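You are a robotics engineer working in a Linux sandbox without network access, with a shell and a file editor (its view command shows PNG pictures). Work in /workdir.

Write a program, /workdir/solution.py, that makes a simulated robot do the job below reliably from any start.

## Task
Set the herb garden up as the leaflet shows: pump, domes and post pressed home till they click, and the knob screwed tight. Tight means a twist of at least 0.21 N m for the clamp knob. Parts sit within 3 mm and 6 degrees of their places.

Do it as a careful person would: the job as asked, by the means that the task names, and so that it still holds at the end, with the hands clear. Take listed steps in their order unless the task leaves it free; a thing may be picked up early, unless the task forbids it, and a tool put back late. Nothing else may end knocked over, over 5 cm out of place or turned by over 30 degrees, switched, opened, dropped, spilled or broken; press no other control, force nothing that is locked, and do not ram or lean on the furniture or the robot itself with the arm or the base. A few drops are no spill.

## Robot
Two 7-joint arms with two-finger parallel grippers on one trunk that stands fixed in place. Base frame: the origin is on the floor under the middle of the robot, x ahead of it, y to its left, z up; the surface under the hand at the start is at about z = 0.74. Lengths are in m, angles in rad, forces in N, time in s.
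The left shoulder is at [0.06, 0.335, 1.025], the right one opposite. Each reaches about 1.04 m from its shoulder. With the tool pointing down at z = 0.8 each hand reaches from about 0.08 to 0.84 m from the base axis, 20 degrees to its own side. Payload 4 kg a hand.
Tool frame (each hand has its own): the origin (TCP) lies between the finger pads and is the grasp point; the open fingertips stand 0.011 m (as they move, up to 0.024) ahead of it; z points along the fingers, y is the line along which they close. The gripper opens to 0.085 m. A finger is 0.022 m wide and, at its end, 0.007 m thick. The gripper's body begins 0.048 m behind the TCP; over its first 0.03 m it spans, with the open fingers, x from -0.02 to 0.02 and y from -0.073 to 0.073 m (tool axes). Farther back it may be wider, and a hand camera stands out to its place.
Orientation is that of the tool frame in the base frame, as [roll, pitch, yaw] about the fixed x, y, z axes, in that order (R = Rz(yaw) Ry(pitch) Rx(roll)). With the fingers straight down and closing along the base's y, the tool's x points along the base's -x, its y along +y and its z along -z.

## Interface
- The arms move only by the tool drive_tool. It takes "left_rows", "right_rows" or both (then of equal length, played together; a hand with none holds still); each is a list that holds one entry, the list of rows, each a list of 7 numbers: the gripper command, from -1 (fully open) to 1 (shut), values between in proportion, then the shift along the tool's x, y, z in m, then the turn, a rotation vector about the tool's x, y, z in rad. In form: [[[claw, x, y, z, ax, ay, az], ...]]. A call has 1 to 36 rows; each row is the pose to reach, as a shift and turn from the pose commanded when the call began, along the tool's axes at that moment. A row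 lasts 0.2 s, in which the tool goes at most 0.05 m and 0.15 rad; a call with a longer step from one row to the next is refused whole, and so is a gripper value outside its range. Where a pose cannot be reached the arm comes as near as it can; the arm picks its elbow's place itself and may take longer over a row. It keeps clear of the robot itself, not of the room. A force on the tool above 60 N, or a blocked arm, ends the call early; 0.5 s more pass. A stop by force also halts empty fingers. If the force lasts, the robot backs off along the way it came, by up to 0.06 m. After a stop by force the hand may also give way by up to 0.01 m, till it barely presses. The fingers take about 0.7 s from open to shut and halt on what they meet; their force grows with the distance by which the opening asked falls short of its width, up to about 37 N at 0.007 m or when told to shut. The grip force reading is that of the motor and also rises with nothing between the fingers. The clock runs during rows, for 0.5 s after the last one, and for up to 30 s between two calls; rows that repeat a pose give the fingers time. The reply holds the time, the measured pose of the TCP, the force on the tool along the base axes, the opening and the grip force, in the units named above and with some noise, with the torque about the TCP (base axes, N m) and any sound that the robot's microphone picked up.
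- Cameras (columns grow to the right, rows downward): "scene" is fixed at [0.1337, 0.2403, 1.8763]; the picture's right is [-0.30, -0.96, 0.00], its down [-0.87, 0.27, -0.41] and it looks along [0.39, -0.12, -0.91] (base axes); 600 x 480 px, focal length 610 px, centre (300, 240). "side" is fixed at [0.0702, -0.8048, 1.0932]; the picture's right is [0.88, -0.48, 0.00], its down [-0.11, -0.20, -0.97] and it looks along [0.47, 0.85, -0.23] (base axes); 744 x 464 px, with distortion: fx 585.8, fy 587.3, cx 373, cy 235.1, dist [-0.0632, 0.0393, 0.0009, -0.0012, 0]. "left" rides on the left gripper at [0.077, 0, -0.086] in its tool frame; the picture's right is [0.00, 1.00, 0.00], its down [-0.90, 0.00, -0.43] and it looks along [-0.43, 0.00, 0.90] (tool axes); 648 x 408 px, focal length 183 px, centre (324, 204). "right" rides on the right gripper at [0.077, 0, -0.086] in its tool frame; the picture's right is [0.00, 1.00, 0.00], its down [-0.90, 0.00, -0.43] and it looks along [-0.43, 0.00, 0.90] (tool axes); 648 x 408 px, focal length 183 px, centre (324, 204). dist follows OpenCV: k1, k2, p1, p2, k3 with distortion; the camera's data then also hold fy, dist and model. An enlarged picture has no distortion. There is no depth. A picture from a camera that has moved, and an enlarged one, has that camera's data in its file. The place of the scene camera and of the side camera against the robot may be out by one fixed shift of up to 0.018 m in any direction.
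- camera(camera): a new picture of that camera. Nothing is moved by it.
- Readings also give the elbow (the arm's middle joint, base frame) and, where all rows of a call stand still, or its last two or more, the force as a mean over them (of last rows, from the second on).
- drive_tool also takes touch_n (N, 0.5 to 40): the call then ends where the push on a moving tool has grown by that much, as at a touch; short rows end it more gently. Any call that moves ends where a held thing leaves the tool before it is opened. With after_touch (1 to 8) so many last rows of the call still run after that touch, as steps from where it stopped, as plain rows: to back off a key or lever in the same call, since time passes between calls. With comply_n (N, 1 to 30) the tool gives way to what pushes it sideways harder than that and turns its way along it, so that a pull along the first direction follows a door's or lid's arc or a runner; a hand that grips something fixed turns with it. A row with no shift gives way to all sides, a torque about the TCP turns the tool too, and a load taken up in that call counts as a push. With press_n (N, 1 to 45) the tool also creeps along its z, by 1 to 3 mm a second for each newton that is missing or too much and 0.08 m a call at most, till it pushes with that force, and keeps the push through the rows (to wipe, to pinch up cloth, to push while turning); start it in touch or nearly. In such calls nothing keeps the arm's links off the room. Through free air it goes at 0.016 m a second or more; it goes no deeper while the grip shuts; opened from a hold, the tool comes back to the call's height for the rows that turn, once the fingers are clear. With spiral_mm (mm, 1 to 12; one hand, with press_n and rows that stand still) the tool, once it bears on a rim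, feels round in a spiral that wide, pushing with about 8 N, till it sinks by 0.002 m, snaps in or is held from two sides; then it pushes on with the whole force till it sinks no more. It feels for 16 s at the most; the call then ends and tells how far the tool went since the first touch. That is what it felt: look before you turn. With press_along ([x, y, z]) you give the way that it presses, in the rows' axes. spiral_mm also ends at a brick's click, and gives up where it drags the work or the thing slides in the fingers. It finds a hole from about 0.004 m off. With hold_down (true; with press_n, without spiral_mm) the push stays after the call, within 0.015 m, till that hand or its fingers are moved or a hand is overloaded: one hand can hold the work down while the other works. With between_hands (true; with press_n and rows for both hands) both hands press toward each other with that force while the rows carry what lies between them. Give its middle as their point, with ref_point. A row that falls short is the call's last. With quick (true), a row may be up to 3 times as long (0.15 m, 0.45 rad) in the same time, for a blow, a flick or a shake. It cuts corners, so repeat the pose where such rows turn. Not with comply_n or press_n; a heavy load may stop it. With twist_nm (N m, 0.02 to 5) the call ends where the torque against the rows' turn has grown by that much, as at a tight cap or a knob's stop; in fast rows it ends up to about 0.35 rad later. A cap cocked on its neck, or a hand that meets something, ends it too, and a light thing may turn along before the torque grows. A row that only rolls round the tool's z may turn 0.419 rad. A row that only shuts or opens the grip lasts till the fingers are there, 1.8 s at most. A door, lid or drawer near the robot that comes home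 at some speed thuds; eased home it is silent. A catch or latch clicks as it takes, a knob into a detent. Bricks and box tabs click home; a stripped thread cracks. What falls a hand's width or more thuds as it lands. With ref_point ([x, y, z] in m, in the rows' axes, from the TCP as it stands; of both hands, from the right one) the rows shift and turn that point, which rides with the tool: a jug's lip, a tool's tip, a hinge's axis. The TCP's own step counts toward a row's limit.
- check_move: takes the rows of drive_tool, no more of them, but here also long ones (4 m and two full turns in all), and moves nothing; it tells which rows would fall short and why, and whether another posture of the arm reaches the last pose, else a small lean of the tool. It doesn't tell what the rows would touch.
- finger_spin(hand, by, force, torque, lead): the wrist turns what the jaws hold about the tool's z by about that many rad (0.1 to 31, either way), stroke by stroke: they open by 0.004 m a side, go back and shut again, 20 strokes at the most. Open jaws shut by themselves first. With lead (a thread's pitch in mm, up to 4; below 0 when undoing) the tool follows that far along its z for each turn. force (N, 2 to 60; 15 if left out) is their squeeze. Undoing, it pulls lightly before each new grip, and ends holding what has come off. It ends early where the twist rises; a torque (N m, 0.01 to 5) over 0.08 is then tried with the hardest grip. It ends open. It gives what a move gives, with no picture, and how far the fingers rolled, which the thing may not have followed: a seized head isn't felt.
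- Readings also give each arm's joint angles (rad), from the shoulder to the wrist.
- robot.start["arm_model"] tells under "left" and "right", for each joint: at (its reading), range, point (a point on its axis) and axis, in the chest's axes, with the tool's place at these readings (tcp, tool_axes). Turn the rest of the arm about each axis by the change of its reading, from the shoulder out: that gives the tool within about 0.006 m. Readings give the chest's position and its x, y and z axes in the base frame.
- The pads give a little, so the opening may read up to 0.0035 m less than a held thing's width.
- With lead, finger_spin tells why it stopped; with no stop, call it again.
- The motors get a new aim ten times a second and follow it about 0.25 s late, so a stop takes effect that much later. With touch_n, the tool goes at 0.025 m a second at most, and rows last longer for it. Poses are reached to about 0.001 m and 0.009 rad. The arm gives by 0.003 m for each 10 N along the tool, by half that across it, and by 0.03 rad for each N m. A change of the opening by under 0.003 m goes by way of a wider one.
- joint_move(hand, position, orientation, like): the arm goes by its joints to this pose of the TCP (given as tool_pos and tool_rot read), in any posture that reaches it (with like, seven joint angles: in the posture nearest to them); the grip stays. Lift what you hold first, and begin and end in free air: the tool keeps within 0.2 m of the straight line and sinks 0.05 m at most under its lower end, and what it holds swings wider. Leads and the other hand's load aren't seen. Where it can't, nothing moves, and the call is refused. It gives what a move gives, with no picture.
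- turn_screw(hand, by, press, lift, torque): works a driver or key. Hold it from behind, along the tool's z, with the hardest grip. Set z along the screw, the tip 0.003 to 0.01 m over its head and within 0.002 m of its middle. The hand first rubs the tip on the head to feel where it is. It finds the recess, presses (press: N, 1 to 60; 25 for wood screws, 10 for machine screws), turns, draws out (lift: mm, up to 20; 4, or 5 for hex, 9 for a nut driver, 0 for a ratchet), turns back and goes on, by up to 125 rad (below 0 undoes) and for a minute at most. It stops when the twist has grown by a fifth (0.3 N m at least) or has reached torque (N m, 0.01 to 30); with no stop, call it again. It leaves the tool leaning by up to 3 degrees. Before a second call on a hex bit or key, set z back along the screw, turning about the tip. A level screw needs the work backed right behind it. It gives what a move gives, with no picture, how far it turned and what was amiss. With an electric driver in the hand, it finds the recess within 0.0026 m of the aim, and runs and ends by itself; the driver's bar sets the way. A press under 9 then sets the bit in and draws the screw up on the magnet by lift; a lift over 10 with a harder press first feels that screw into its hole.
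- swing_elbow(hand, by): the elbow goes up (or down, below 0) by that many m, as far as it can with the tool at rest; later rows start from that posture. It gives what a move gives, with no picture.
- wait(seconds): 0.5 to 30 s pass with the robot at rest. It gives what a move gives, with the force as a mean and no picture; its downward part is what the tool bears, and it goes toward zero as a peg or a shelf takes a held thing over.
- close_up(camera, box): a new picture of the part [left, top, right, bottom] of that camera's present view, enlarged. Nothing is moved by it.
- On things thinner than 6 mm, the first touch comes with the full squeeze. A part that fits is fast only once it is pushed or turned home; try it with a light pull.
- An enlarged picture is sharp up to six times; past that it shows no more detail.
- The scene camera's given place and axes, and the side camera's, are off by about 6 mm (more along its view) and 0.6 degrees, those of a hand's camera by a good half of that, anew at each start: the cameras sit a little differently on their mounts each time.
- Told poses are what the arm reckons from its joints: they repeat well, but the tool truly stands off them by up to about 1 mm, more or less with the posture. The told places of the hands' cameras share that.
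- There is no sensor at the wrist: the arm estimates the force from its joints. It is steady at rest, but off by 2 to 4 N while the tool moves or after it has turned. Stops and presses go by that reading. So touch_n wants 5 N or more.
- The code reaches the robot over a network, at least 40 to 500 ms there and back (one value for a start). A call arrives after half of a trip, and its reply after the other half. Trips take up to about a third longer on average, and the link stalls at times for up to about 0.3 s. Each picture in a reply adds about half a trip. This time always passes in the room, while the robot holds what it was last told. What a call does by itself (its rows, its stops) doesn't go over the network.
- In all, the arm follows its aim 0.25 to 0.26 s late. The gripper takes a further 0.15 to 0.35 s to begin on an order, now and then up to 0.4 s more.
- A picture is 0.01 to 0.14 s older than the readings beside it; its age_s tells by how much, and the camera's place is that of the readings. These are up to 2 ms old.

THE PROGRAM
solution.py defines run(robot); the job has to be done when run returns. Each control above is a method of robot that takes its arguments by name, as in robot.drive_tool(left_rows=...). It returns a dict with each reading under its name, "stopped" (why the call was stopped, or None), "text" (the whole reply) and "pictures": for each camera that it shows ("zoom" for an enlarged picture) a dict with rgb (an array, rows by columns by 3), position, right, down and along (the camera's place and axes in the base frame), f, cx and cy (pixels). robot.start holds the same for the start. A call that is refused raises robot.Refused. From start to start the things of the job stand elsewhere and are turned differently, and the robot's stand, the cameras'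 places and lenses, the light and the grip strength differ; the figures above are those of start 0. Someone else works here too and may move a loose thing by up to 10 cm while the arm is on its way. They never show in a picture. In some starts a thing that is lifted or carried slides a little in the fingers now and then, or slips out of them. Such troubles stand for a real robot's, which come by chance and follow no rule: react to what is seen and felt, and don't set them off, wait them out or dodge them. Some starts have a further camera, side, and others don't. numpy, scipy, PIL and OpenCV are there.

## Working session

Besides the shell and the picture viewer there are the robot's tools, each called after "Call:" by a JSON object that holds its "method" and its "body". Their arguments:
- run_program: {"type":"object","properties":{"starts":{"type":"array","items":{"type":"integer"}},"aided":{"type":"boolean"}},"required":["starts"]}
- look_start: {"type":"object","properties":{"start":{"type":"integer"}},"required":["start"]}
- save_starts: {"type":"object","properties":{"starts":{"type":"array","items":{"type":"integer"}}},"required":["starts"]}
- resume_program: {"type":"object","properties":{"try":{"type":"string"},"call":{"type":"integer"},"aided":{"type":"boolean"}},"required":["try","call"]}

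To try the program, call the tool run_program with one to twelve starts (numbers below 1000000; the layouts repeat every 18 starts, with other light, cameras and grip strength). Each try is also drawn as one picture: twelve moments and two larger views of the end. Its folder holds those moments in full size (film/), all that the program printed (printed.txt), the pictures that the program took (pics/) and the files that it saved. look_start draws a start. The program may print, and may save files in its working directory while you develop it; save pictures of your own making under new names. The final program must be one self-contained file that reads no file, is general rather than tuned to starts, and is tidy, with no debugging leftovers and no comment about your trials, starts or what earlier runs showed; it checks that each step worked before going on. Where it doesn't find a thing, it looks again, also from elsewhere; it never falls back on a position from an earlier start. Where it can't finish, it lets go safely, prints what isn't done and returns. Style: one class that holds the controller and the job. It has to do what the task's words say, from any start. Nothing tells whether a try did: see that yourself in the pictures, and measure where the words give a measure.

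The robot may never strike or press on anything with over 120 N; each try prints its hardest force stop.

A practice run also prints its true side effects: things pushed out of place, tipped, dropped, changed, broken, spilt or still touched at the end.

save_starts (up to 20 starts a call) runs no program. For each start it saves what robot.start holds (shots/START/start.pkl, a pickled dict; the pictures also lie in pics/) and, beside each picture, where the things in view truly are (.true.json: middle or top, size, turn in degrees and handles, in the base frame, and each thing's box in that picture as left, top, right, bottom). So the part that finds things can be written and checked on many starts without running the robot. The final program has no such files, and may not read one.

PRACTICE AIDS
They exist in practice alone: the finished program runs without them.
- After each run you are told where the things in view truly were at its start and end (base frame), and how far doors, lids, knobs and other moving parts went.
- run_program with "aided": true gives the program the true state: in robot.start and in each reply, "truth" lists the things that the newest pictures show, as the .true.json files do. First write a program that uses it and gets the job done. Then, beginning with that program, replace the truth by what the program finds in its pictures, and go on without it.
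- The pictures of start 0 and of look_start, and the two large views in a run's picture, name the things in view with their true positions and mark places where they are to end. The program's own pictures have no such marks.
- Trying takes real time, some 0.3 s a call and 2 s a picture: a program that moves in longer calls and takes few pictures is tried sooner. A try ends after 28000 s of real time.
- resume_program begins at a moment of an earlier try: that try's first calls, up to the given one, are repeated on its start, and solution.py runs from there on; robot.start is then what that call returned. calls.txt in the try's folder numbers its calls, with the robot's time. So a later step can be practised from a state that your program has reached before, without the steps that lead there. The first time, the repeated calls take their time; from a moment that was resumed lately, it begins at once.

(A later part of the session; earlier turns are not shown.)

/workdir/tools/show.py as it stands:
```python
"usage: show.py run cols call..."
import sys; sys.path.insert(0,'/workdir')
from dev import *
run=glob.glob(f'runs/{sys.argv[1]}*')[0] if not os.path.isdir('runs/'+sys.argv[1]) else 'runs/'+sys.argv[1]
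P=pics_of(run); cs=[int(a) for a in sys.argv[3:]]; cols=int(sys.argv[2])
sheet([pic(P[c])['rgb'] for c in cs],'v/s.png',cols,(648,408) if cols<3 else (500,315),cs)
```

```bash
cd /workdir && cat src/20_parts.py src/45_plan.py
```

```text
# ---------------------------------------------------------------- the kit and the gripper (sizes in mm)

HOLES = (-75, 0, 75)
SOCKET = 66.1
TANK = shape([box(122, 2.25, 0, 80, y=y, fillet=1.5) for y in (-45.6, 45.6)]
             + [box(2.3, 44.8, 0, 80, x=x, fillet=1.5) for x in (-122.7, 122.7)]
             + [box(122, 45, 0, 8), box(18.1, 18.1, 0, 80, y=SOCKET)],
             [rectangle(12.3, 12.3, 80, y=SOCKET), rectangle(19.6, 16.5, 13.3, x=-37.5)], spacing=3)
PUMP = shape([box(15.9, 13, 0, 20.2, fillet=1.5), lathe((3.7, 20.2), (3.7, 30))], spacing=0.9)
DECK = shape([box(119.2, 42, 0, 12)], [ring(21.7, 12, x) for x in HOLES], spacing=3)
BASKET = shape([lathe((15.8, 0), (21.2, 29), (21.2, 36)), lathe((26.5, 36), (26.5, 38.9)),
                lathe((21.1, 38.9), (21.1, 48), (20.1, 50))], [ring(18.1, 50)])
PLUG = shape([lathe((11.7, 0), (16.35, 26), (16.3, 57.5))])
DOME = shape([lathe((25.1, 0), (25.1, 25.7), (21.15, 35.2))])
POST = shape([box(9.7, 9.7, 0, 169.5), box(5.9, 5.9, 169.5, 189), lathe((2.9, 189), (2.9, 202.2))],
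             6 * [rectangle(9.7, 9.7, 0)], spacing=1)       # the foot, which has to meet the socket, counts most
BLOCK = shape([box(33, 33, 0, 34, fillet=4)], [rectangle(13, 13, 34)])
HOOD = shape([box(108.5, 21.6, 0, 20, fillet=4), box(16, 31.6, 0, 20, y=50.4)],
             [rectangle(98, 3.7, 20), rectangle(6.5, 6.5, 20, y=SOCKET), rectangle(6.5, 6.5, 0, y=SOCKET)[::-1]]
             + [ring(3.1, 0, x, y, count=6)[::-1] for x, y in product(range(-90, 91, 20), (-9, 9))], spacing=3)
KNOB = shape([lathe((13, 0), (15.05, 4), (15.05, 18), (13.05, 20))], spacing=1.5)
SHUT_FINGERS = shape([box(11, 2.475, -13.6, 20.4, y=y) for y in (-3.225, 3.225)]
                     + [np.vstack([box(7.5, 12.55, -13, 11.7), rectangle(7.5, 10.5, 16.7)])], spacing=0.5)
LEAFLET = shape([carry(pose(7 * MM * UP, (np.pi / 3, 0, 0)),
                       np.vstack([box(210, 148.5, -4, 0, y=148.5), rectangle(170, 125, -40, y=125)]))], spacing=5)
IN_BLOCK = pose(6 * MM * UP)
HANGING = pose((0, 0.6 * MM, -3 * MM), (0.052, 0, 0))      # the hood on the post, until the knob is tight


def grip_at(point, width, below, axis=None, lean=180, cost=0.0):
    """A way to hold a part: at a point, closing along one of its axes (any across it if it is round).

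    The fingertips may reach so far below the point, and the fingers lean by so many degrees.
    """
    return Record(point=np.array(point) * MM, width=width * MM, below=below * MM, axis=axis,
                  lean=np.radians(lean), cost=cost)


def on_table(body, frame):
    """The pose, turned as it is, at which the body touches the table with its middle over the base's origin."""
    x, y, _ = carry(frame, body.middle)
    return shifted(frame, (-x, -y, TABLE - lowest(body, frame)))


def kind_of(name, body, colour=None, symmetry=1, count=1, grips=(), rests=((0, 0),), leans=(), clicks=False):
    """A kind of thing, with the turns about x and y, in degrees, at which it may rest or lean on another."""
    rests, leans = ([on_table(body, pose(turn=np.radians([*turn, 0]))) for turn in turns] for turns in (rests, leans))
    return Record(name=name, body=body, colour=colour, symmetry=symmetry, count=count, grips=grips,
                  rests=rests, leans=leans, clicks=clicks)


PACKED_POST = kind_of("packed post", joined([(BLOCK, inv(IN_BLOCK)), (POST, np.eye(4))]), symmetry=4)
EMPTY_BLOCK = kind_of("block", BLOCK)
STANDING_LEAFLET = kind_of("leaflet", LEAFLET, "pale")
KINDS = {kind.name: kind for kind in [          # in the order in which they are looked for
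    kind_of("tank", TANK, "pale",
            grips=[grip_at((0, 70, 68), 36.6, 10, X, 70, 0.5),
                   *(grip_at((x, y, 72), 4.7, 8, Y, 70) for x, y in ((0, -45.6), (-40, 45.6), (40, 45.6))),
                   *(grip_at((x, 0, 76), 4.7, 6, X, 30) for x in (-122.6, 122.6))]),
    kind_of("deck", DECK, "green", 2, leans=[(0, 9), (0, 18), (0, 27), (18, 0), (36, 0), (15, 15), (-15, 15)],
            grips=[grip_at((x, 0, 7), 34.9, 5.5, X, 8) for x in (-38, 38)]),
    kind_of("hood", HOOD, "pale", rests=[(0, 0), (90, 0), (180, 0)],
            leans=product((-22, 0, 22), (-24, -12, 0, 12, 24)),
            grips=[grip_at((0, 37, 10), 32, 8, X, 40), grip_at((0, 58, 10), 32, 8, X, cost=8),
                   *(grip_at((x, 0, 10), 44, 8, Y, 55, abs(x) / 60) for x in (-60, -32, 32, 60))]),
    kind_of("pump", PUMP, "blue", 2, clicks=True, rests=[(0, 0), (90, 0), (0, 90), (133, 0), (0, 141)],
            grips=[grip_at((0, 0, 15), 32, 7, X), grip_at((0, 0, 12), 26, 9, Y)]),
    kind_of("knob", KNOB, "green", ROUND, rests=[(0, 0), (0, 90)], grips=[grip_at((0, 0, 11), 30.3, 8)]),
    kind_of("basket", BASKET, "dark", ROUND, 3, rests=[(0, 0), (0, 73.4), (0, 180)],
            grips=[grip_at((0, 0, 45), 41.8, 5.3), grip_at((0, 0, 37.5), 53, 25, cost=1.5)]),
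    kind_of("dome", DOME, "pale", ROUND, 3, clicks=True, rests=[(0, 0), (0, 90), (0, 180)],
            grips=[grip_at((0, 0, 17), 50.6, 11)]),
    kind_of("plug", PLUG, "dark", ROUND, 3, rests=[(0, 0), (0, 90), (0, 180)],
            grips=[grip_at((0, 0, 53), 32.5, 5), grip_at((0, 0, 40), 32.5, 25, cost=1),
                   grip_at((0, 0, 28.8), 57.7, 25, Z, cost=3)]),
    kind_of("post", POST, None, 4, clicks=True, rests=[(0, 90)], leans=product([0], range(62, 119, 7)),
            grips=[grip_at((0, 0, z), 20, 12, axis, cost=(158 - z) / 25)
                   for z, axis in product((158, 105, 60, 15), (X, Y))])]}
ELBOW_ROOM = shape([lathe((100, -50), (100, 50))], spacing=20)


def is_packed(thing):
    return thing.kind.name == "post" and stands(thing.frame) and thing.frame[2, 3] < TABLE + 0.02


def sits_at(thing, place):
    offset = turned_like(thing.frame, thing.kind.symmetry, place) - place
    return (norm(carry(offset, thing.kind.body.middle)) < 4 * MM
            and norm(carry(offset, thing.kind.body.corners), axis=1).max() < 7 * MM)


def leaflet_steps():
    """Each part's seat in the tank's axes, with the step that bears it.

    Three heights over the seat go with it: below the first a part has gone in, at the second it is
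    about to meet the seat's rim, and at the third it clears all the rest.
    """
    def step(name, position, host, heights):
        home, entry, lift = np.array(heights) * MM
        return Record(kind=KINDS[name], seat=pose(np.array(position) * MM), host=host, home=home, entry=entry,
                      lift=lift, sag=HANGING if name == "hood" else np.eye(4), doubts=0)

    tank = step("tank", (0, 0, 0), None, (0, 0, 0))
    pump = step("pump", (-37.5, 0, 8), tank, (3.7, 11, 87))
    deck = step("deck", (0, 0, 68), tank, (3, 17, 32))
    baskets = [step("basket", (x, 0, 44), deck, (4.5, 22, 66)) for x in HOLES]
    plugs = [step("plug", (x, 0, 48), basket, (4, 36, 80)) for x, basket in zip(HOLES, baskets)]
    domes = [step("dome", (x, 0, 83), basket, (5.3, 16, 55)) for x, basket in zip(HOLES, baskets)]
    post = step("post", (0, SOCKET, 45), tank, (6, 40, 93))
    hood = step("hood", (0, 0, 215), post, (4, 24, 50))
    knob = step("knob", (0, SOCKET, 241), post, (3.7, 11, 22))
    return [tank, pump, deck, *baskets, *plugs, *domes, post, hood, knob]


# Before these steps, the hand that carries that part must reach these points of the tank with upright fingers.
UPRIGHT_WORK = {"pump": ("deck", np.array([(0, 0, 125)]) * MM),
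                "post": ("hood", np.array([(0, 37, 290), (0, SOCKET, 300)]) * MM)}


def fingertip(opening):
    """How far the fingertips stand ahead of the TCP, in m."""
    return np.sqrt((57 * MM) ** 2 - (opening / 2 - 6.4 * MM) ** 2) - 33 * MM


@lru_cache(maxsize=None)
def gripper(opening):
    """The fingers, their links and the palm, in the tool's axes."""
    def slab(half_x, near, far, z):
        return rectangle(half_x, (far - near) / 2, z, y=(far + near) / 2)

    pad, tip = opening / 2 / MM, fingertip(opening) / MM
    finger = np.vstack([slab(11, pad, pad + 7, tip), slab(11, pad, pad + 13, tip - 14),
                        slab(14, pad, pad + 13, tip - 42)])
    links = np.vstack([slab(14, pad, pad + 32, tip - 42), slab(20, 8, 73, -80)])
    return shape([finger, finger * (1, -1, 1), links, links * (1, -1, 1), box(20, 25, -80, -48)], spacing=8)


HAND_BALLS = np.array([(80, 0, -98, 28), (50, 0, -125, 20), (0, 0, -105, 40)]      # x, y, z, radius
                      + [(0, 0, z, 50) for z in range(-350, -140, 40)]) * MM
HAND_CAMERA = pose((0.0767, 0, -0.0865), (-0.3485, -0.3485, 1.5423))
KNUCKLES = shape([box(13.5, 15, -40, -16)])


# ---------------------------------------------------------------- planning

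def excess(values, easy, limit):
    """A cost that is 0 up to the easy value, 1 at the limit and infinite beyond it."""
    share = np.maximum((values - easy) / (limit - easy), 0)
    return np.where(share > 1, np.inf, share ** 2)


def strain(hand, tools):
    """How hard each tool pose is for the arm with its elbow up; infinite where it is out of reach."""
    tools = np.reshape(tools, (-1, 4, 4))
    wrist = tools[:, :3, 3] - WRIST_TO_TCP * tools[:, :3, 2]
    arm, to_other_arm = wrist - SHOULDERS[hand], norm(wrist[:, :2] - SHOULDERS[hand][:2] * (1, -1), axis=1)
    length, azimuth = norm(arm, axis=1), np.arctan2(arm[:, 1], arm[:, 0])
    droop = np.arccos(np.clip((FOREARM ** 2 + length ** 2 - UPPER_ARM ** 2) / (2 * FOREARM * length), -1, 1))
    slope = np.arcsin(arm[:, 2] / length) - droop
    forearm = Rotation.from_euler("yz", np.c_[-slope, azimuth]).as_matrix()      # its x runs along the forearm
    axes = forearm.transpose(0, 2, 1) @ tools[:, :3, :3]
    bend = np.arccos(np.clip(axes[:, X, Z], -1, 1))
    twist, roll = np.abs([np.arctan2(axes[:, Y, Z], -axes[:, Z, Z]), np.arctan2(axes[:, X, Y], axes[:, X, X])])
    return (2 * excess(length, 0.67, 0.727) + excess(length, 0.34, 0.27)
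            + excess(twist, 1.4, 2.2) + excess(bend, 1.7, 1.95) + excess(bend, 0.5, 0.2) + excess(roll, 0.8, 2.4)
            + excess(to_other_arm, 0.4, 0.28) + excess(wrist[:, 0], 0.2, 0.12))


def hand_balls(opening, load=None):
    """The hand, and the part that it holds, as balls (x, y, z, radius) in the tool's axes."""
    points = [gripper(opening).corners, gripper(opening).points]
    if load:
        outline = load.part.kind.body.points
        points.append(carry(load.hold, outline[::len(outline) // 150 + 1]))
    return np.vstack([np.pad(np.vstack(points), ((0, 0), (0, 1))), HAND_BALLS])


def clearances(balls, tools, obstacles):
    """For each tool pose, the balls' clearance from the table and then from each obstacle."""
    tools = np.reshape(tools, (-1, 4, 4))
    centres = balls[:, :3] @ tools[:, :3, :3].transpose(0, 2, 1) + tools[:, None, :3, 3]
    radii = np.broadcast_to(balls[:, 3], centres.shape[:2])
    result = [np.minimum((centres[..., 2] - radii).min(axis=1) - TABLE, AMPLE)]
    for body, frame in obstacles:
        near = np.abs(carry(inv(frame), centres) - body.middle) - body.half < (radii + AMPLE)[..., None]
        near = near.all(axis=-1)
        gaps = np.full(near.shape, AMPLE)
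        if near.any():
            gaps[near] = distance_to(body, frame, centres[near]) - radii[near]
        result.append(gaps.min(axis=1, initial=AMPLE))
    return np.array(result).T


def effort(hand, tools, opening, obstacles, lift):
    """The cost of working at each tool pose and of coming down to it from the height of lift."""
    costs = (strain(hand, tools) + strain(hand, raised(tools, lift))) / 2
    able = np.isfinite(costs)
    gaps = clearances(hand_balls(opening), tools[able], obstacles)
    costs[able] += np.where(gaps[:, 0] < MM, np.inf, 2 * excess(gaps[:, 1:], 12 * MM, 0.5 * MM).sum(axis=1))
    return costs


def closing_ways(frame, grip):
    """The lines along which the fingers may close for that grip, each with the pose that the part then takes.

    A lying part can be taken aslant: it rolls into line with the pads.
    """
    if abs(frame[2, 2]) > 0.9:
        ways = [(frame, copy[:3, grip.axis or X]) for copy in turned(frame, ROUND if grip.axis is None else 2)]
    else:
        level = np.cross(UP, frame[:3, 2]) / norm(frame[:2, 2]) @ frame[:3, :3]
        axis = level if grip.axis is None else np.eye(3)[grip.axis]
        rolled = [frame @ pose(turn=(0, 0, roll)) for roll in np.radians([0, -12, 12, -24, 24])]
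        ways = [(copy, sign * copy[:3, :3] @ axis) for copy, sign in product(rolled, (1, -1))]
    return [(copy, line) for copy, line in ways if abs(line[2]) < 0.6]


def grasps(part, grip):
    """The ways to take a part by that grip, each with a cost that grows as the pads' hold gets slighter."""
    floor = lowest(part.kind.body, part.frame) + 1.5 * MM
    tips = np.vstack([gripper(grip.width + extra).corners for extra in (0, WIDER_TO_LEAVE)])
    balls = hand_balls(grip.width + WIDER_TO_LEAVE)
    palm, fallen, found = balls[balls[:, 2] < -0.04], not stands(part.frame), []
    for (frame, (x, y, z)), tilt in product(closing_ways(part.frame, grip), TILTS):
        tool = tool_pose(carry(frame, grip.point), np.arctan2(x, -y), tilt, -np.arcsin(z))
        sine, _, cosine = tool[:3, :3].T @ frame[:3, 2] * (1, 1, -1)
        lean = np.arccos(np.clip(cosine, -1, 1))
        aside, depth = 0, 10 * MM
        if cosine > 0.3:
            aside = np.clip(11 * MM - (grip.below - 4 * MM * cosine) / (abs(sine) + 1e-6), 0, 6 * MM)
            depth = np.clip((grip.below - (11 * MM - aside) * abs(sine)) / cosine, 2 * MM, 14 * MM)
        tool = tool @ pose((aside * np.sign(sine), 0, depth - fingertip(grip.width)))
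        too_low = max(floor - carry(tool, tips)[:, 2].min(), 0)
        tool = over(tool, too_low)
        if lean <= grip.lean and clearances(palm, tool, [(part.kind.body, frame)])[0, 1] > 2 * MM:
            end_on = norm((inv(frame) @ tool @ HAND_CAMERA)[:2, 3]) < 15 * MM      # the camera can't see its foot
            cost = (grip.cost + 25 * z ** 2 + 100 * too_low + (lean ** 2 + 1.5 * fallen) * 24 * MM / grip.below
                    + 40 * end_on * grip.point[2] ** 2)
            found.append(Record(part=part, grip=grip, grasp=inv(part.frame) @ tool, hold=inv(tool) @ frame, cost=cost))
    return found


def best_transfer(part, targets, obstacles, lift, surcharges=0.0):
    """The cheapest hand, grasp and target with which to bring a part to one of the target poses."""
    options, best = [], None
    for grip in part.kind.grips:
        ways = grasps(part, grip)
        tools = np.reshape([part.frame @ way.grasp for way in ways], (-1, 4, 4))
        openings = grip.width + np.array([WIDER_TO_TAKE, WIDER_TO_LEAVE])
        for hand in SIDES:
            costs = np.transpose([effort(hand, tools, opening, obstacles, HOVER) for opening in openings]) + (0, 2)
            options += [changed(way, hand=hand, opening=openings[pair.argmin()], cost=way.cost + pair.min())
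                        for way, pair in zip(ways, costs) if np.isfinite(pair.min())]
    for option in sorted(options, key=lambda option: option.cost):
        if best and option.cost + np.min(surcharges) >= best.cost:
            break
        tools, opening = targets @ inv(option.hold), option.grip.width + WIDER_TO_LEAVE
        costs = option.cost + surcharges + effort(option.hand, tools, opening, obstacles, lift)
        if costs.min() < (best.cost if best else np.inf):
            start, goal = raised(part.frame @ option.grasp, HOVER), raised(tools[costs.argmin()], lift)
            if route(option.hand, start, goal, hand_balls(option.grip.width, option), obstacles, 0.04):
                best = changed(option, target=targets[costs.argmin()], cost=costs.min())
    return best


def spare_places(part, rest, obstacles):
    """Poses in which a part can rest on the table with room all round, each with a surcharge.

    They are best within reach of both arms and near the part; if it is to lie, with its top away from the robot.
    """
    spots = grid(SPARE_AREA, 0.03)
    places = np.vstack([turned(pose(spot), 12) @ rest for spot in spots])
    outline = part.kind.body.points
    balls = np.pad(outline[::len(outline) // 80 + 1], ((0, 0), (0, 1)), constant_values=0.015)
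    room = clearances(balls, places, obstacles)[:, 1:].min(axis=1, initial=AMPLE)
    reach = np.max([norm((spots - shoulder)[:, :2], axis=1) for shoulder in SHOULDERS.values()], axis=0)
    crowding = sum(np.maximum(0.13 - distance_to(*other, spots + TABLE * UP), 0) for other in obstacles)
    way = norm((spots - part.frame[:3, 3])[:, :2], axis=1)
    surcharges = (np.repeat(20 * np.maximum(reach - 0.6, 0) + 8 * crowding + way, 12)
                  + 2 * excess(room, AMPLE, 0) + 3 * (norm(rest[:2, 2]) - places[:, 0, 2]))
    ranks = np.arange(1, 30) ** 2 // 4      # for each heading, many of the best spots and a few of the others
    best = (12 * np.argsort(surcharges.reshape(-1, 12), axis=0)[ranks] + np.arange(12)).ravel()
    best = best[np.isfinite(surcharges[best])]
    if not len(best):
        raise RuntimeError(f"there is no room to set the {part.kind.name} down")
    return places[best], surcharges[best]


def route(hand, start, goal, balls, obstacles, step):
    """Tool poses from start to goal, round the shoulder and over the obstacles; None if there is no way."""
    shoulder = SHOULDERS[hand] * (1, 1, 0)

    def encode(tool):
        x, y, z = tool[:3, 3] - shoulder
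        azimuth, heading = np.arctan2(y, x), heading_of(tool)
        lean = turn_of(tool @ inv(tool_pose((0, 0, 0), heading)))
        return np.array([np.hypot(x, y), azimuth, z, wrap(heading - azimuth), *lean])

    def decode(state):
        radius, azimuth, z, heading = state[:4]
        position = shoulder + (radius * np.cos(azimuth), radius * np.sin(azimuth), z)
        return pose(position, state[4:]) @ tool_pose((0, 0, 0), azimuth + heading)

    def aloft(state, height, lean):
        state = np.r_[state[:2], max(height, state[2]), state[3], lean * state[4:]]
        while state[0] > 0.45 and np.isinf(strain(hand, decode(state))[0]):
            state[0] -= 0.01
        return state

    def leg(first, second):
        turn = abs(second[1] + second[3] - first[1] - first[3]) + norm(second[4:] - first[4:])
        length = norm((second - first)[:3] * (1, max(first[0], second[0]), 1))
        count = int(max(length / step, turn / 0.13) + 0.999)
        return [decode(first + (second - first) * k / count) for k in range(1, count + 1)]

    first, last = encode(start), encode(goal)
    wanted = 0.8 * clearances(balls, [start, goal], obstacles).min(axis=0)
    best, least_lack = None, 10 * MM
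    for height, lean in product(np.arange(max(first[2], last[2]), 1.3, 0.03), (1, 0)):
        states = [first, aloft(first, height, lean), aloft(last, height, lean), last]
        tools = [tool for pair in zip(states, states[1:]) for tool in leg(*pair)] + [goal]
        lack = np.max(wanted - clearances(balls, tools, obstacles).min(axis=0))
        if lack < least_lack and np.isfinite(strain(hand, tools[2:])).all():
            best, least_lack = tools, lack
            if lack <= MM:
                break
    return best
```

```bash
cd /workdir && for r in runs/02[5-9]*; do [ -f $r/log.txt ] && grep -E "PLAN hood|load hood|PUSH hood" $r/log.txt | awk -v r=${r#runs/} '/PLAN/{p=$0; sub(/.*PLAN hood /,"",p); sub(/ to .*/,"",p); n=0} /load hood/{ if(n==0){l=$0; sub(/.*load hood /,"",l); print r, p, "||", l}; n++}' ; done | sed 's/\[[0-9.-]* [0-9.-]* [0-9.]*|/[/; s/grip //; s/pic //' | cut -c1-175
```

```text
025_start14 [y-72.6 l0.0] left [-32.   0.  10.] head -73>-1 tilt 12>12 || 282 0.78/0.79 (0.0 0.1 -1.8|0.7 -0.5 -0.1)  ERR(0.5 -0.1 -0.5 y-0.2 tilt0)
025_start18 [y11.3 l0.0] left [-32.   0.  10.] head 11>-110 tilt 12>12 || 303 0.82/0.83 (-1.4 0.4 -5.0|1.0 4.1 -0.1)  ERR(1.3 0.5 0.1 y-0.2 tilt4)
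025_start19 [y-79.0 l0.0] left [-60.   0.  10.] head -79>76 tilt -37>-37 || 298 0.63/0.65 (-1.1 -0.2 -2.5|0.2 2.2 -0.2)  ERR(-0.5 0.1 0.2 y-0.5 tilt2)
025_start20 [y-84.4 l0.0] left [ 0. 37. 10.] head 6>-3 tilt 12>12 || 372 0.56/0.56 (-0.1 -0.6 2.2|-0.4 0.2 0.1)  ERR(0.3 -0.8 2.7 y0.2 tilt0)
025_start21 [y-85.0 l0.0] left [ 0. 37. 10.] head 5>-9 tilt 0>0 || 283 0.57/0.57 (0.4 -1.8 1.1|-0.4 -0.4 0.4)  ERR(-0.3 -0.4 0.7 y0.1 tilt1)
025_start22 [y-109.1 l0.0] left [ 0. 37. 10.] head -19>6 tilt 0>0 || 265 0.58/0.58 (-0.1 -0.5 0.5|-0.2 0.2 -0.1)  ERR(0.1 0.3 0.9 y-0.6 tilt0)
025_start5 [y-112.5 l0.0] left [ 0. 37. 10.] head -23>1 tilt 12>12 || 291 0.44/0.56 (0.3 0.3 -5.3|6.4 -0.2 0.2)  ERR(1.0 0.4 0.6 y0.4 tilt7)
026_start19 [y-82.7 l0.0] left [-60.   0.  10.] head -83>75 tilt -37>-37 || 316 0.60/0.62 (0.2 -0.0 0.5|0.2 -0.4 0.0)  ERR(-0.6 0.0 0.1 y-0.2 tilt0)
026_start24 [y-50.7 l0.0] left [ 0. 37. 10.] head 39>3 tilt 0>-0 || 297 0.53/0.53 (-0.4 -2.5 1.7|-0.7 0.0 -0.5)  ERR(0.8 1.1 0.7 y0.3 tilt0)
026_start25 [y-83.7 l0.0] left [ 0. 37. 10.] head 6>-0 tilt 0>0 || 266 0.54/0.56 (-0.1 -2.9 -0.7|-0.5 -0.4 -0.3)  ERR(0.8 -1.0 -0.3 y0.3 tilt0)
026_start26 [y-88.4 l0.0] left [ 0. 37. 10.] head 2>1 tilt 0>-0 || 305 0.53/0.57 (0.2 -1.5 0.8|-0.4 -0.3 -0.1)  ERR(-0.2 -0.4 0.1 y0.3 tilt0)
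026_start27 [y-87.5 l0.0] left [32.  0. 10.] head 93>-79 tilt 12>12 || 311 0.80/0.80 (0.1 0.4 -1.1|1.4 -0.7 -0.0)  ERR(-0.2 -0.3 -1.3 y0.6 tilt0)
026_start28 [y-89.5 l0.0] left [ 0. 37. 10.] head 1>2 tilt 0>-0 || 325 0.57/0.55 (0.8 -2.9 -0.7|-0.4 -1.0 0.4)  ERR(-0.3 -0.2 -0.5 y0.9 tilt0)
026_start29 [y-88.1 l0.0] left [ 0. 37. 10.] head 2>15 tilt 12>12 || 298 0.58/0.62 (-0.3 -3.1 1.5|-0.7 -0.1 -0.2)  ERR(2.9 0.5 0.5 y0.0 tilt0)
026_start30 [y-96.2 l0.0] left [32.  0. 10.] head 84>-83 tilt 12>12 || 321 0.73/0.73 (0.7 0.4 -1.4|1.2 -0.3 0.2)  ERR(0.1 0.0 0.1 y0.2 tilt0)
027_start23 [y-112.5 l0.0] left [ 0. 37. 10.] head -22>2 tilt 12>12 || 296 0.61/0.58 (0.9 -0.9 0.3|0.1 -1.1 0.6)  ERR(0.2 -1.0 1.1 y1.5 tilt0)
027_start27 [y-87.3 l0.0] left [32.  0. 10.] head 93>-80 tilt 12>12 || 289 0.78/0.79 (0.2 0.2 -1.3|0.6 -1.0 -0.2)  ERR(-0.3 0.1 -1.1 y0.5 tilt0)
027_start28 [y-89.8 l0.0] left [ 0. 37. 10.] head 0>1 tilt 0>0 || 269 0.55/0.55 (-0.0 -2.8 -0.6|-0.3 -0.1 -0.2)  ERR(0.4 -0.1 -0.5 y-0.3 tilt0)
027_start31 [y-5.1 l0.0] left [ 0. 37. 10.] head 85>0 tilt 0>0 || 276 0.48/0.62 (-0.4 -2.6 1.2|-0.6 0.3 -0.2)  ERR(0.3 0.2 0.2 y-0.7 tilt0)
027_start32 [y-72.5 l0.0] left [-32.   0.  10.] head -73>-1 tilt 12>12 || 301 0.75/0.75 (-1.6 0.2 -2.2|0.5 2.6 0.1)  ERR(-0.8 0.1 -0.6 y-0.3 tilt2)
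027_start33 [y-88.5 l0.0] left [ 0. 37. 10.] head 2>68 tilt 0>-0 || 428 0.59/0.59 (0.2 -2.1 0.5|-0.4 -0.1 -0.2)  ERR(0.1 -0.2 -0.2 y0.2 tilt0)
027_start34 [y5.7 l0.0] left [-32.   0.  10.] head 6>-6 tilt 12>12 || 255 0.75/0.79 (0.1 0.1 -2.5|1.0 -0.6 -0.2)  ERR(1.0 -0.3 -1.4 y-0.4 tilt0)
027_start35 [y-97.1 l0.0] left [ 0. 37. 10.] head -7>-0 tilt 25>25 || 258 0.59/0.59 (-0.5 -0.8 -0.6|0.3 0.8 -0.2)  ERR(0.7 1.0 0.8 y-0.3 tilt0)
028_start36 [y11.5 l0.0] left [-32.   0.  10.] head 11>-111 tilt 12>12 || 261 0.84/0.85 (-0.4 0.5 -1.5|1.2 0.5 -0.1)  ERR(0.4 -1.0 -0.0 y0.2 tilt0)
028_start37 [y-78.9 l0.0] left [32.  0. 10.] head -79>84 tilt -12>-12 || 406 0.68/0.75 (0.4 -0.3 -4.9|-0.5 -3.4 0.0)  ERR(0.2 0.7 -1.8 y-0.4 tilt3)
028_start38 [y-84.6 l0.0] left [ 0. 37. 10.] head 5>-2 tilt 12>12 || 318 0.46/0.59 (1.2 -0.1 -3.2|4.4 -1.1 0.7)  ERR(0.4 -0.5 0.5 y0.2 tilt5)
028_start39 [y-84.9 l0.0] left [ 0. 37. 10.] head 5>-9 tilt 0>0 || 311 0.51/0.50 (0.4 -1.8 0.1|-0.3 -0.5 0.3)  ERR(-0.4 -0.2 0.6 y0.4 tilt0)
028_start40 [y-109.2 l0.0] left [ 0. 37. 10.] head -19>7 tilt 0>-0 || 268 0.57/0.56 (0.1 -2.4 1.0|-0.8 0.0 0.0)  ERR(-0.2 0.1 0.8 y-0.4 tilt0)
028_start41 [y-112.5 l0.0] left [ 0. 37. 10.] head -23>1 tilt 12>12 || 272 0.57/0.54 (0.8 -0.4 -0.1|0.1 -1.1 0.4)  ERR(0.4 -0.8 -0.0 y0.1 tilt0)
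028_start42 [y-50.0 l0.0] left [ 0. 37. 10.] head 40>3 tilt 0>-0 || 265 0.57/0.57 (0.2 -2.9 0.1|-0.5 -0.3 0.2)  ERR(-0.3 -0.2 -0.6 y-0.2 tilt0)
028_start43 [y-83.4 l0.0] left [ 0. 37. 10.] head 7>-0 tilt 0>-0 || 336 0.58/0.59 (-0.3 -2.3 0.2|-0.3 -0.1 -0.1)  ERR(0.1 -0.1 0.4 y-0.7 tilt0)
028_start44 [y-88.4 l0.0] left [ 0. 37. 10.] head 2>2 tilt 0>0 || 289 0.50/0.50 (-0.6 -1.9 0.0|-0.4 0.1 -0.4)  ERR(-0.3 0.3 0.7 y0.1 tilt0)
028_start45 [y-87.3 l0.0] left [32.  0. 10.] head 93>-80 tilt 12>12 || 273 0.73/0.75 (0.6 0.4 -2.0|1.2 -1.5 0.0)  ERR(-0.2 -0.5 -0.1 y0.0 tilt0)
028_start46 [y-89.2 l0.0] left [ 0. 37. 10.] head 1>2 tilt 0>-0 || 310 0.46/0.55 (-0.3 -2.9 0.5|-0.4 0.2 -0.3)  ERR(-0.8 -1.1 -0.2 y0.2 tilt0)
028_start47 [y-88.6 l0.0] left [ 0. 37. 10.] head 1>15 tilt 12>12 || 296 0.58/0.59 (-0.5 -1.1 -0.1|-0.1 0.3 -0.2)  ERR(-0.3 0.6 0.2 y-0.5 tilt1)
029_start48 [y-96.1 l0.0] left [32.  0. 10.] head 84>-83 tilt 12>12 || 315 0.78/0.78 (0.0 0.3 -1.1|1.3 -0.7 0.4)  ERR(-0.6 -0.2 -1.0 y-0.5 tilt0)
029_start49 [y11.9 l1.6] left [ 0. 37. 10.] head 102>0 tilt 12>10 || 378 0.51/0.53 (0.4 -0.0 -0.5|0.5 0.1 0.4)  ERR(-0.2 -0.7 -2.2 y0.5 tilt2)
029_start50 [y-72.4 l0.0] left [-32.   0.  10.] head -72>-0 tilt 12>12 || 324 0.76/0.76 (-0.8 0.1 -1.1|0.7 0.9 -0.0)  ERR(-0.2 -0.2 -0.5 y0.4 tilt0)
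029_start51 [y-136.1 l22.0] left [ 0. 37. 10.] head 134>-90 tilt -50>-28 || 333 0.58/0.59 (-0.0 -0.7 -1.0|1.0 0.2 0.1)  ERR(-0.5 -0.7 -1.1 y0.1 tilt1)
029_start51 [y-0.0 l0.0] left [ 0. 37. 10.] head -90>-111 tilt -12>-12 || 348 0.54/0.64 (-0.3 4.0 -3.7|7.1 -0.2 -0.2)  ERR(0.3 1.6 -0.1 y-0.5 tilt0)
029_start51 [y89.9 l0.0] left [ 0. 37. 10.] head -0>-112 tilt -12>-12 || 499 0.45/0.65 (-0.1 3.7 -7.4|6.6 -0.6 -0.3)  ERR(-0.2 1.5 -2.4 y-0.2 tilt3)
029_start52 [y40.5 l1.0] left [-32.   0.  10.] head 41>-6 tilt 12>12 || 341 0.76/0.76 (-0.3 0.3 -0.1|0.4 0.1 0.2)  ERR(0.6 0.2 -1.0 y0.0 tilt1)
029_start53 [y-149.8 l1.7] left [ 0. 37. 10.] head -60>0 tilt 12>10 || 346 0.54/0.59 (-0.2 -0.3 2.9|-1.6 -0.1 -0.1)  ERR(0.7 1.0 -0.1 y-0.3 tilt1)
```

```bash
cd /workdir && python tools/show.py 029_start51 2 348 349 && cat dev.py | head -60
```

```text
import os; os.environ["OPENBLAS_NUM_THREADS"]="1"; os.environ["OMP_NUM_THREADS"]="1"
import glob,json,os,sys
from PIL import Image
for _f in sorted(glob.glob('/workdir/src/*.py')): exec(compile(open(_f).read(),_f,'exec'))
np.set_printoptions(precision=4,suppress=True,linewidth=170)
CAMF=np.eye(4); CAMF[:3,3]=[0.0768,0,-0.0865]; CAMF[:3,:3]=Rotation.from_matrix(np.array([[0,1,0],[-0.90283,0,-0.43],[-0.43,0,0.90283]]).T).as_matrix()
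def pic(f):
    p=json.load(open(f[:-4]+'.json')); p['rgb']=np.array(Image.open(f).convert('RGB')); return p
def draw(view,items,k=2,crop=False,gamma=1):
    im=cv2.resize((255*(view.rgb/255)**gamma).astype(np.uint8),None,fx=k,fy=k,interpolation=cv2.INTER_CUBIC); A=[]
    for (body,fr),c in zip(items,[(255,0,0),(0,255,255),(255,255,0),(255,0,255)]*9):
        P,_=visible_edges(view,body,fr)
        for u in (project(view,carry(fr,P))+0.5)*k-0.5: cv2.circle(im,(int(u[0]*16),int(u[1]*16)),12,c,-1,cv2.LINE_AA,4); A.append(u)
    if crop and A:
        lo=np.maximum(np.min(A,0)-30,0).astype(int); hi=(np.max(A,0)+30).astype(int); im=im[lo[1]:hi[1],lo[0]:hi[0]]
    return im
def sheet(ims,out,cols=3,size=(640,400),labels=None):
    rows=(len(ims)+cols-1)//cols; M=np.zeros((rows*size[1],cols*size[0],3),np.uint8)
    for i,im in enumerate(ims):
        s=min(size[0]/im.shape[1],size[1]/im.shape[0]); im=cv2.resize(im,(int(im.shape[1]*s),int(im.shape[0]*s)),interpolation=cv2.INTER_AREA if s<1 else cv2.INTER_CUBIC)
        y,x=(i//cols)*size[1],(i%cols)*size[0]; M[y:y+im.shape[0],x:x+im.shape[1]]=im
        if labels: cv2.putText(M,str(labels[i]),(x+3,y+14),0,0.5,(255,0,255),1,cv2.LINE_AA)
    Image.fromarray(M).save(out)
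def backp(view,uv,fr=np.eye(4),axis=2,val=0):
    "pixel -> point (mm) on plane axis=val (mm) of frame fr"
    e=carry(inv(fr),view.eye); d=fr[:3,:3].T@view.frame[:3,:3]@np.r_[(np.array(uv)-view.centre)/view.f,1]
    return ((e+d*(val*MM-e[axis])/d[axis])/MM).round(2)
def rect(view,fr,a0,a1,b0,b1,val,axis=2,ppm=8,grid=5,stretch=True):
    "rectified picture of a plane of frame fr with mm ticks"
    a=np.arange(a0,a1,1/ppm); b=np.arange(b1,b0,-1/ppm); A,B=np.meshgrid(a,b); L=[A,B]; L.insert(axis,np.full_like(A,val))
    im=sample(view.rgb,project(view,carry(fr,np.stack(L,-1)*MM)))
    if stretch: lo,hi=np.percentile(im,[1,99]); im=np.clip((im-lo)/(hi-lo),0,1)**stretch*255
    im=np.ascontiguousarray(im.astype(np.uint8))
    for x in range(int(np.ceil(a0/grid))*grid,int(a1),grid):
        u=int(round((x-a0)*ppm)); cv2.putText(im,str(x),(u-8,im.shape[0]-4),0,0.35,(255,0,255),1,cv2.LINE_AA)
        for y in range(int(np.ceil(b0/grid))*grid,int(b1),grid):
            v=int(round((b1-y)*ppm)); cv2.drawMarker(im,(u,v),(255,0,0),0,3); cv2.putText(im,str(y),(0,v+4),0,0.35,(255,0,255),1)
    return im
def peaks(view,fr,p0,p1,thr=0.02,w=2):
    "edge positions (mm) along a line in frame fr"
    p0=np.array(p0,float);p1=np.array(p1,float); n=int(norm(p1-p0)*10); ax=np.argmax(abs(p1-p0))
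    P=p0+(p1-p0)*np.linspace(0,1,n+1)[:,None]; uv=project(view,carry(fr,P*MM)); d=uv[-1]-uv[0]; ppm=norm(d)/n; d/=norm(d)
    c=np.mean([sample(view.rgb,(uv+k*d[::-1]*(1,-1))[None]) for k in range(-w,w+1)],0)[0]; s=max(0.7/ppm,1)
    lv=ndimage.gaussian_filter1d(c,4*s,axis=0); g=ndimage.gaussian_filter1d(c,s,axis=0,order=1)*2.5*np.hypot(s,1.1/ppm)
    m=norm(tones_of(lv+.01*g)-tones_of(lv),axis=-1)*100
    return ' '.join('%.1f(%.2f)'%(P[i,ax],m[i]) for i in range(2,n-1) if m[i]>thr and m[i]==m[max(0,i-4):i+5].max())
def mosaic(files):
    P=[pic(f) for f in files]; p=dict(P[0]); p['rgb']=np.vstack([np.hstack([P[0]['rgb'],P[1]['rgb']]),np.hstack([P[2]['rgb'],P[3]['rgb']])]); return p
OFFS={'tank':.018,'hood':.030}
def true_things(T):
    out=[]
    for t in T:
        n=t['name'].split()[-1]; f=upright([*t['centre'][:2],t['foot_top_z'][0]],np.radians(t['yaw']))@pose((0,-OFFS.get(n,0),0)); out.append((n,f))
    return out
def scene_of(s):
    if s<=10: return mosaic(sorted(glob.glob(f'runs/010_start{s}/pics/*zoom.png'))[4:]), json.load(open(f'runs/010_start{s}/truth.json'))
    P=[pic(f) for f in sorted(glob.glob(f'runs/011_start{s}/pics/*zoom.png'))[2:6]]; p=dict(P[0]); im=np.zeros((952,1190,3),np.uint8)
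    for q in P:
        x,y=int(round(p['cx']-q['cx'])),int(round(p['cy']-q['cy'])); im[y:y+480,x:x+600]=q['rgb']
    p['rgb']=im; return p, json.load(open(f'runs/011_start{s}/truth.json'))
```

View /workdir/v/s.png

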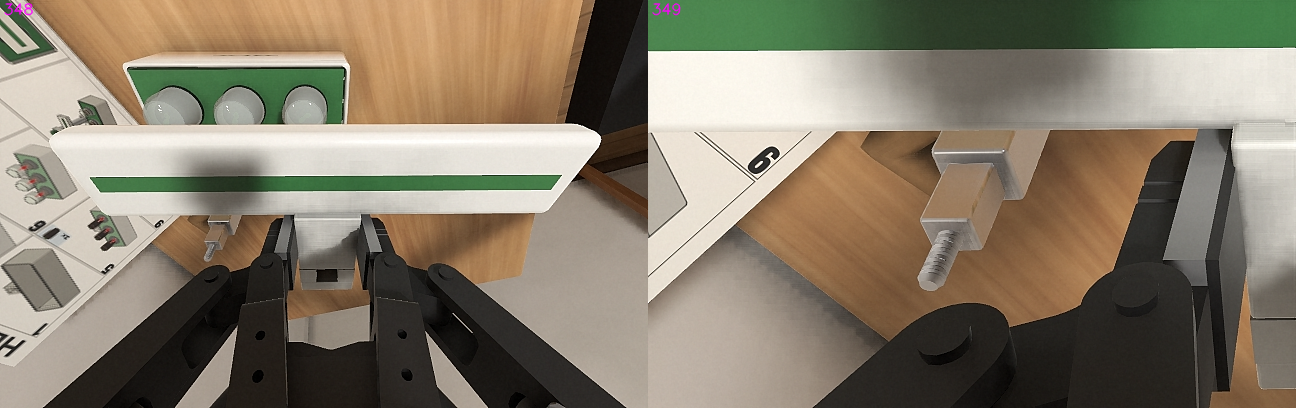

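```bash
cd /workdir && cat tools/show.py; cat src/30_vision.py; ls runs/029_start51/pics | sed -n 1,5p
```

```text
"usage: show.py run cols call..."
import sys; sys.path.insert(0,'/workdir')
from dev import *
run=glob.glob(f'runs/{sys.argv[1]}*')[0] if not os.path.isdir('runs/'+sys.argv[1]) else 'runs/'+sys.argv[1]
P=pics_of(run); cs=[int(a) for a in sys.argv[3:]]; cols=int(sys.argv[2])
sheet([pic(P[c])['rgb'] for c in cs],'v/s.png',cols,(648,408) if cols<3 else (500,315),cs)


# ---------------------------------------------------------------- pictures

def make_view(picture, mount=np.eye(4)):
    """A picture with its camera's pose (x right, y down, z along), corrected by the mount."""
    frame = np.eye(4)
    axes = np.array([picture["right"], picture["down"], picture["along"]]).T
    frame[:3, :3] = Rotation.from_matrix(axes).as_matrix()
    frame[:3, 3] = picture["position"]
    frame = frame @ mount
    rgb = cv2.GaussianBlur(np.asarray(picture["rgb"], np.float32), (0, 0), 0.8)
    tones = tones_of(rgb)
    tones[..., 0] -= np.percentile(tones[::4, ::4, 0], 80)
    return Record(frame=frame, eye=frame[:3, 3], f=picture["f"], rgb=rgb, tones=tones, covers=[],
                  centre=np.array([picture["cx"], picture["cy"]]) - 0.5)


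def covered(views, bodies):
    """The same views with further bodies that hide what is behind them."""
    return [changed(view, covers=view.covers + bodies) for view in views]


def tones_of(rgb):
    """Brightness and two colour differences, on a scale that makes little of shadows."""
    red, green, blue = np.moveaxis(np.log(rgb + 40), -1, 0)
    return np.stack([(red + green + blue) / 3, 2 * (red - green), 2 * (green - blue)], axis=-1)


def project(view, points):
    local = (np.asarray(points) - view.eye) @ view.frame[:3, :3]
    return view.centre + view.f * local[..., :2] / np.maximum(local[..., 2:], 1e-3)


def in_picture(view, pixels, margin=2):
    size = np.array(view.rgb.shape[1::-1])
    return np.all((pixels >= margin) & (pixels <= size - 1 - margin), axis=-1)


def sample(image, pixels):
    pixels = np.clip(pixels, -1e4, 1e4).astype(np.float32)
    return cv2.remap(image, pixels[..., 0], pixels[..., 1], cv2.INTER_LINEAR, borderMode=cv2.BORDER_REPLICATE)


def visible_edges(view, body, frame, most=1500):
    """The points and tangents, in the body's axes, of its edges that the view should show."""
    to_eye = carry(inv(frame), view.eye) - body.points
    first, second = (np.sum(side * to_eye, axis=1) > 0 for side in body.sides)
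    index = np.flatnonzero((first != second) | (body.sharp & first))
    index = index[::len(index) // most + 1]
    index = index[in_picture(view, project(view, carry(frame, body.points[index])))]
    spans = norm(np.cross(body.tangents[index], to_eye[index]), axis=1) / np.sum(to_eye[index] ** 2, axis=1)
    shares = np.minimum(4 * spans / spans.max(initial=1e-9), 1)     # a foreshortened edge gets fewer points
    index = index[np.diff(np.floor(np.cumsum(shares) + 0.5), prepend=0) > 0]
    index = index[in_sight(carry(frame, body.points[index]), [(body, frame)] + view.covers, view.eye)]
    return body.points[index], body.tangents[index]


def edge_profiles(view, body, frame, pivot, reach):
    """Edge strength across each visible edge point, and how six small moves of the pivot shift it.

    Offsets count in PROFILE steps to either side, which together span the reach at the body.
    """
    points, tangents = visible_edges(view, body, frame)
    if not len(points):
        return np.zeros((0, 2 * PROFILE + 1)), np.zeros((0, 6))
    world = carry(frame, points)
    pixels = project(view, world)
    along = project(view, carry(frame, points + 1e-4 * tangents)) - pixels
    along /= norm(along, axis=1, keepdims=True) + 1e-12
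    across = along[:, ::-1] * (1, -1)
    step = reach / PROFILE * view.f / np.median((world - view.eye) @ view.frame[:3, 2])
    rates = np.empty((len(points), 6))
    for k, nudge in enumerate(np.eye(6) * 1e-5):
        moved = carry(pivot @ pose(nudge[:3], nudge[3:]) @ inv(pivot), world)
        rates[:, k] = np.sum((project(view, moved) - pixels) * across, axis=1) / (1e-5 * step)
    lines = pixels[:, None] + across[:, None] * (np.arange(-PROFILE, PROFILE + 1) * step)[:, None]
    colours = np.mean([sample(view.rgb, lines + along[:, None] * k) for k in (-3, -1.5, 0, 1.5, 3)], axis=0)
    blur = max(0.7 / step, 0.8)
    level = ndimage.gaussian_filter1d(colours, 4 * blur, axis=1, mode="nearest")
    slope = ndimage.gaussian_filter1d(colours, blur, axis=1, order=1, mode="nearest")
    jump = slope * 2.5 * np.hypot(blur, 1.1 / step)
    return norm(tones_of(level + 0.01 * jump) - tones_of(level), axis=-1) * 100, rates


def ridges(strength):
    """Marks each profile's peaks with a weight that levels off for strong edges."""
    peak = strength >= ndimage.maximum_filter1d(strength, 3, axis=1)
    peak[:, [0, -1]] = False
    return peak * strength ** 2 / (strength ** 2 + FAINT_EDGE ** 2) * (0.75 + 0.25 * np.tanh(2 * strength))


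def search_move(strength, rates, spread):
    """The small move, within about the spread, that lays most edge points on edges."""
    random = np.random.default_rng(0)
    marks, rows = ridges(strength), np.arange(len(rates))
    moves = np.vstack([np.zeros(6), random.uniform(-1, 1, (1500, 6)) * spread])
    for width, scatter in ((3.5, 0.2), (2.2, 0.1), (1.5, 0.04), (1.2, 0.0)):
        kernel = -0.5 * (np.arange(-9, 10)[None] / width) ** 2
        field = np.exp(ndimage.grey_dilation(np.log(marks + 1e-6), structure=kernel))
        offsets = np.clip(np.rint(moves @ rates.T).astype(int) + PROFILE, 0, 2 * PROFILE)
        scores = field[rows, offsets].mean(axis=1) - 0.01 * np.sum((moves / (spread + 1e-9)) ** 2, axis=1)
        best = moves[np.argsort(-scores)[:25]]
        moves = np.vstack([best, np.repeat(best, 24, axis=0) + random.normal(size=(600, 6)) * spread * scatter])
    return best[0]


def nearest_edges(strength, expected, width):
    """For each profile, the place and the weight of the best edge near the expected offset."""
    offsets, rows = np.arange(-PROFILE, PROFILE + 1), np.arange(len(strength))
    merit = ridges(strength) * np.exp(-0.5 * ((offsets - expected[:, None]) / width) ** 2)
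    index = np.clip(merit.argmax(axis=1), 1, 2 * PROFILE - 1)
    before, at, after = (strength[rows, index + k] for k in (-1, 0, 1))
    fraction = np.clip(0.5 * (before - after) / (before - 2 * at + after - 1e-9), -0.5, 0.5)
    return offsets[index] + fraction, merit[rows, index]


def fit(views, body, frame, spread, pivot=None, tolerance=0.5 * MM):
    """Lays the body's edges on those of the views; gives its pose and the share of edges found.

    The spread bounds the search: three shifts and three turns in the pivot's axes.
    """
    spread = np.array(spread, float)
    pivot = frame if pivot is None else pivot
    arms = np.abs(carry(inv(pivot) @ frame, body.corners)).max(axis=0)
    extent = spread[:3].max() + max(spread[3 + k] * np.delete(arms, k).max() for k in range(3))
    scale = 1.0
    while True:
        reach = max(1.2 * extent * scale, 8 * tolerance)
        found = [edge_profiles(view, body, frame, pivot, reach) for view in views]
        strength, rates = (np.vstack(part) for part in zip(*found))
        if len(rates) < 8:
            return frame, 0.0
        move = search_move(strength, rates, spread * scale)
        width = max(tolerance / reach * PROFILE, 1.5)
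        for _ in range(5):
            offsets, weights = nearest_edges(strength, rates @ move, width)
            scaled = rates * spread / width
            move = spread * np.linalg.solve((scaled.T * weights) @ scaled + 4 * np.eye(6),
                                            (scaled.T * weights) @ offsets / width)
        change = pivot @ pose(move[:3], move[3:]) @ inv(pivot)
        frame, pivot = change @ frame, change @ pivot
        if reach <= 8 * tolerance:
            return frame, float(weights.mean())
        scale *= 0.3


def fit_freely(view, body, frame, pixels):
    """As fit, to within so many pixels, in the view of a camera that may sit askew on its mount."""
    distance, pivot = norm(frame[:3, 3] - view.eye), pose(frame[:3, 3], turn_of(view.frame))
    spread = (0.012, 0.012, 0.035 * distance, 0.015, 0.015, 0.015)
    return fit([view], body, frame, spread, pivot, pixels * distance / view.f)


def solve_mount(sighting, true_pose, others=(), landmark=np.eye(4)):
    """The error of a camera's mount, the landmark's pose and the bearing error that remains.

    A sighting is (view, body, pose as seen). The first is of a body whose true pose is known; the
    others are of the landmark, whose place on the table is known only roughly and is solved for as well.
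    """
    def bearings(camera, frame, points):
        points = carry(inv(camera) @ frame, points)
        return points / norm(points, axis=1, keepdims=True)

    def poses(x):
        return pose(x[:3], x[3:6]), landmark @ upright((*x[6:8], 0), x[8])

    def misfits(x):
        mount, place = poses(x)
        errors = [bearings(view.frame, seen, points) - bearings(view.frame @ mount, true, points)
                  for (view, _, seen), true, points in zip(sightings, [true_pose] + [place] * len(others), outlines)]
        return np.concatenate([error.ravel() / len(error) ** 0.5 for error in errors] + [0.02 * x])

    sightings = [sighting, *others]
    outlines = [visible_edges(view, body, seen, most=200)[0] for view, body, seen in sightings]
    result = least_squares(misfits, np.zeros(9), x_scale=0.01)
    return (*poses(result.x), norm(result.fun[:-9]) / len(sightings) ** 0.5)
000_left.json
000_left.png
000_right.json
000_right.png
000_scene.json
```

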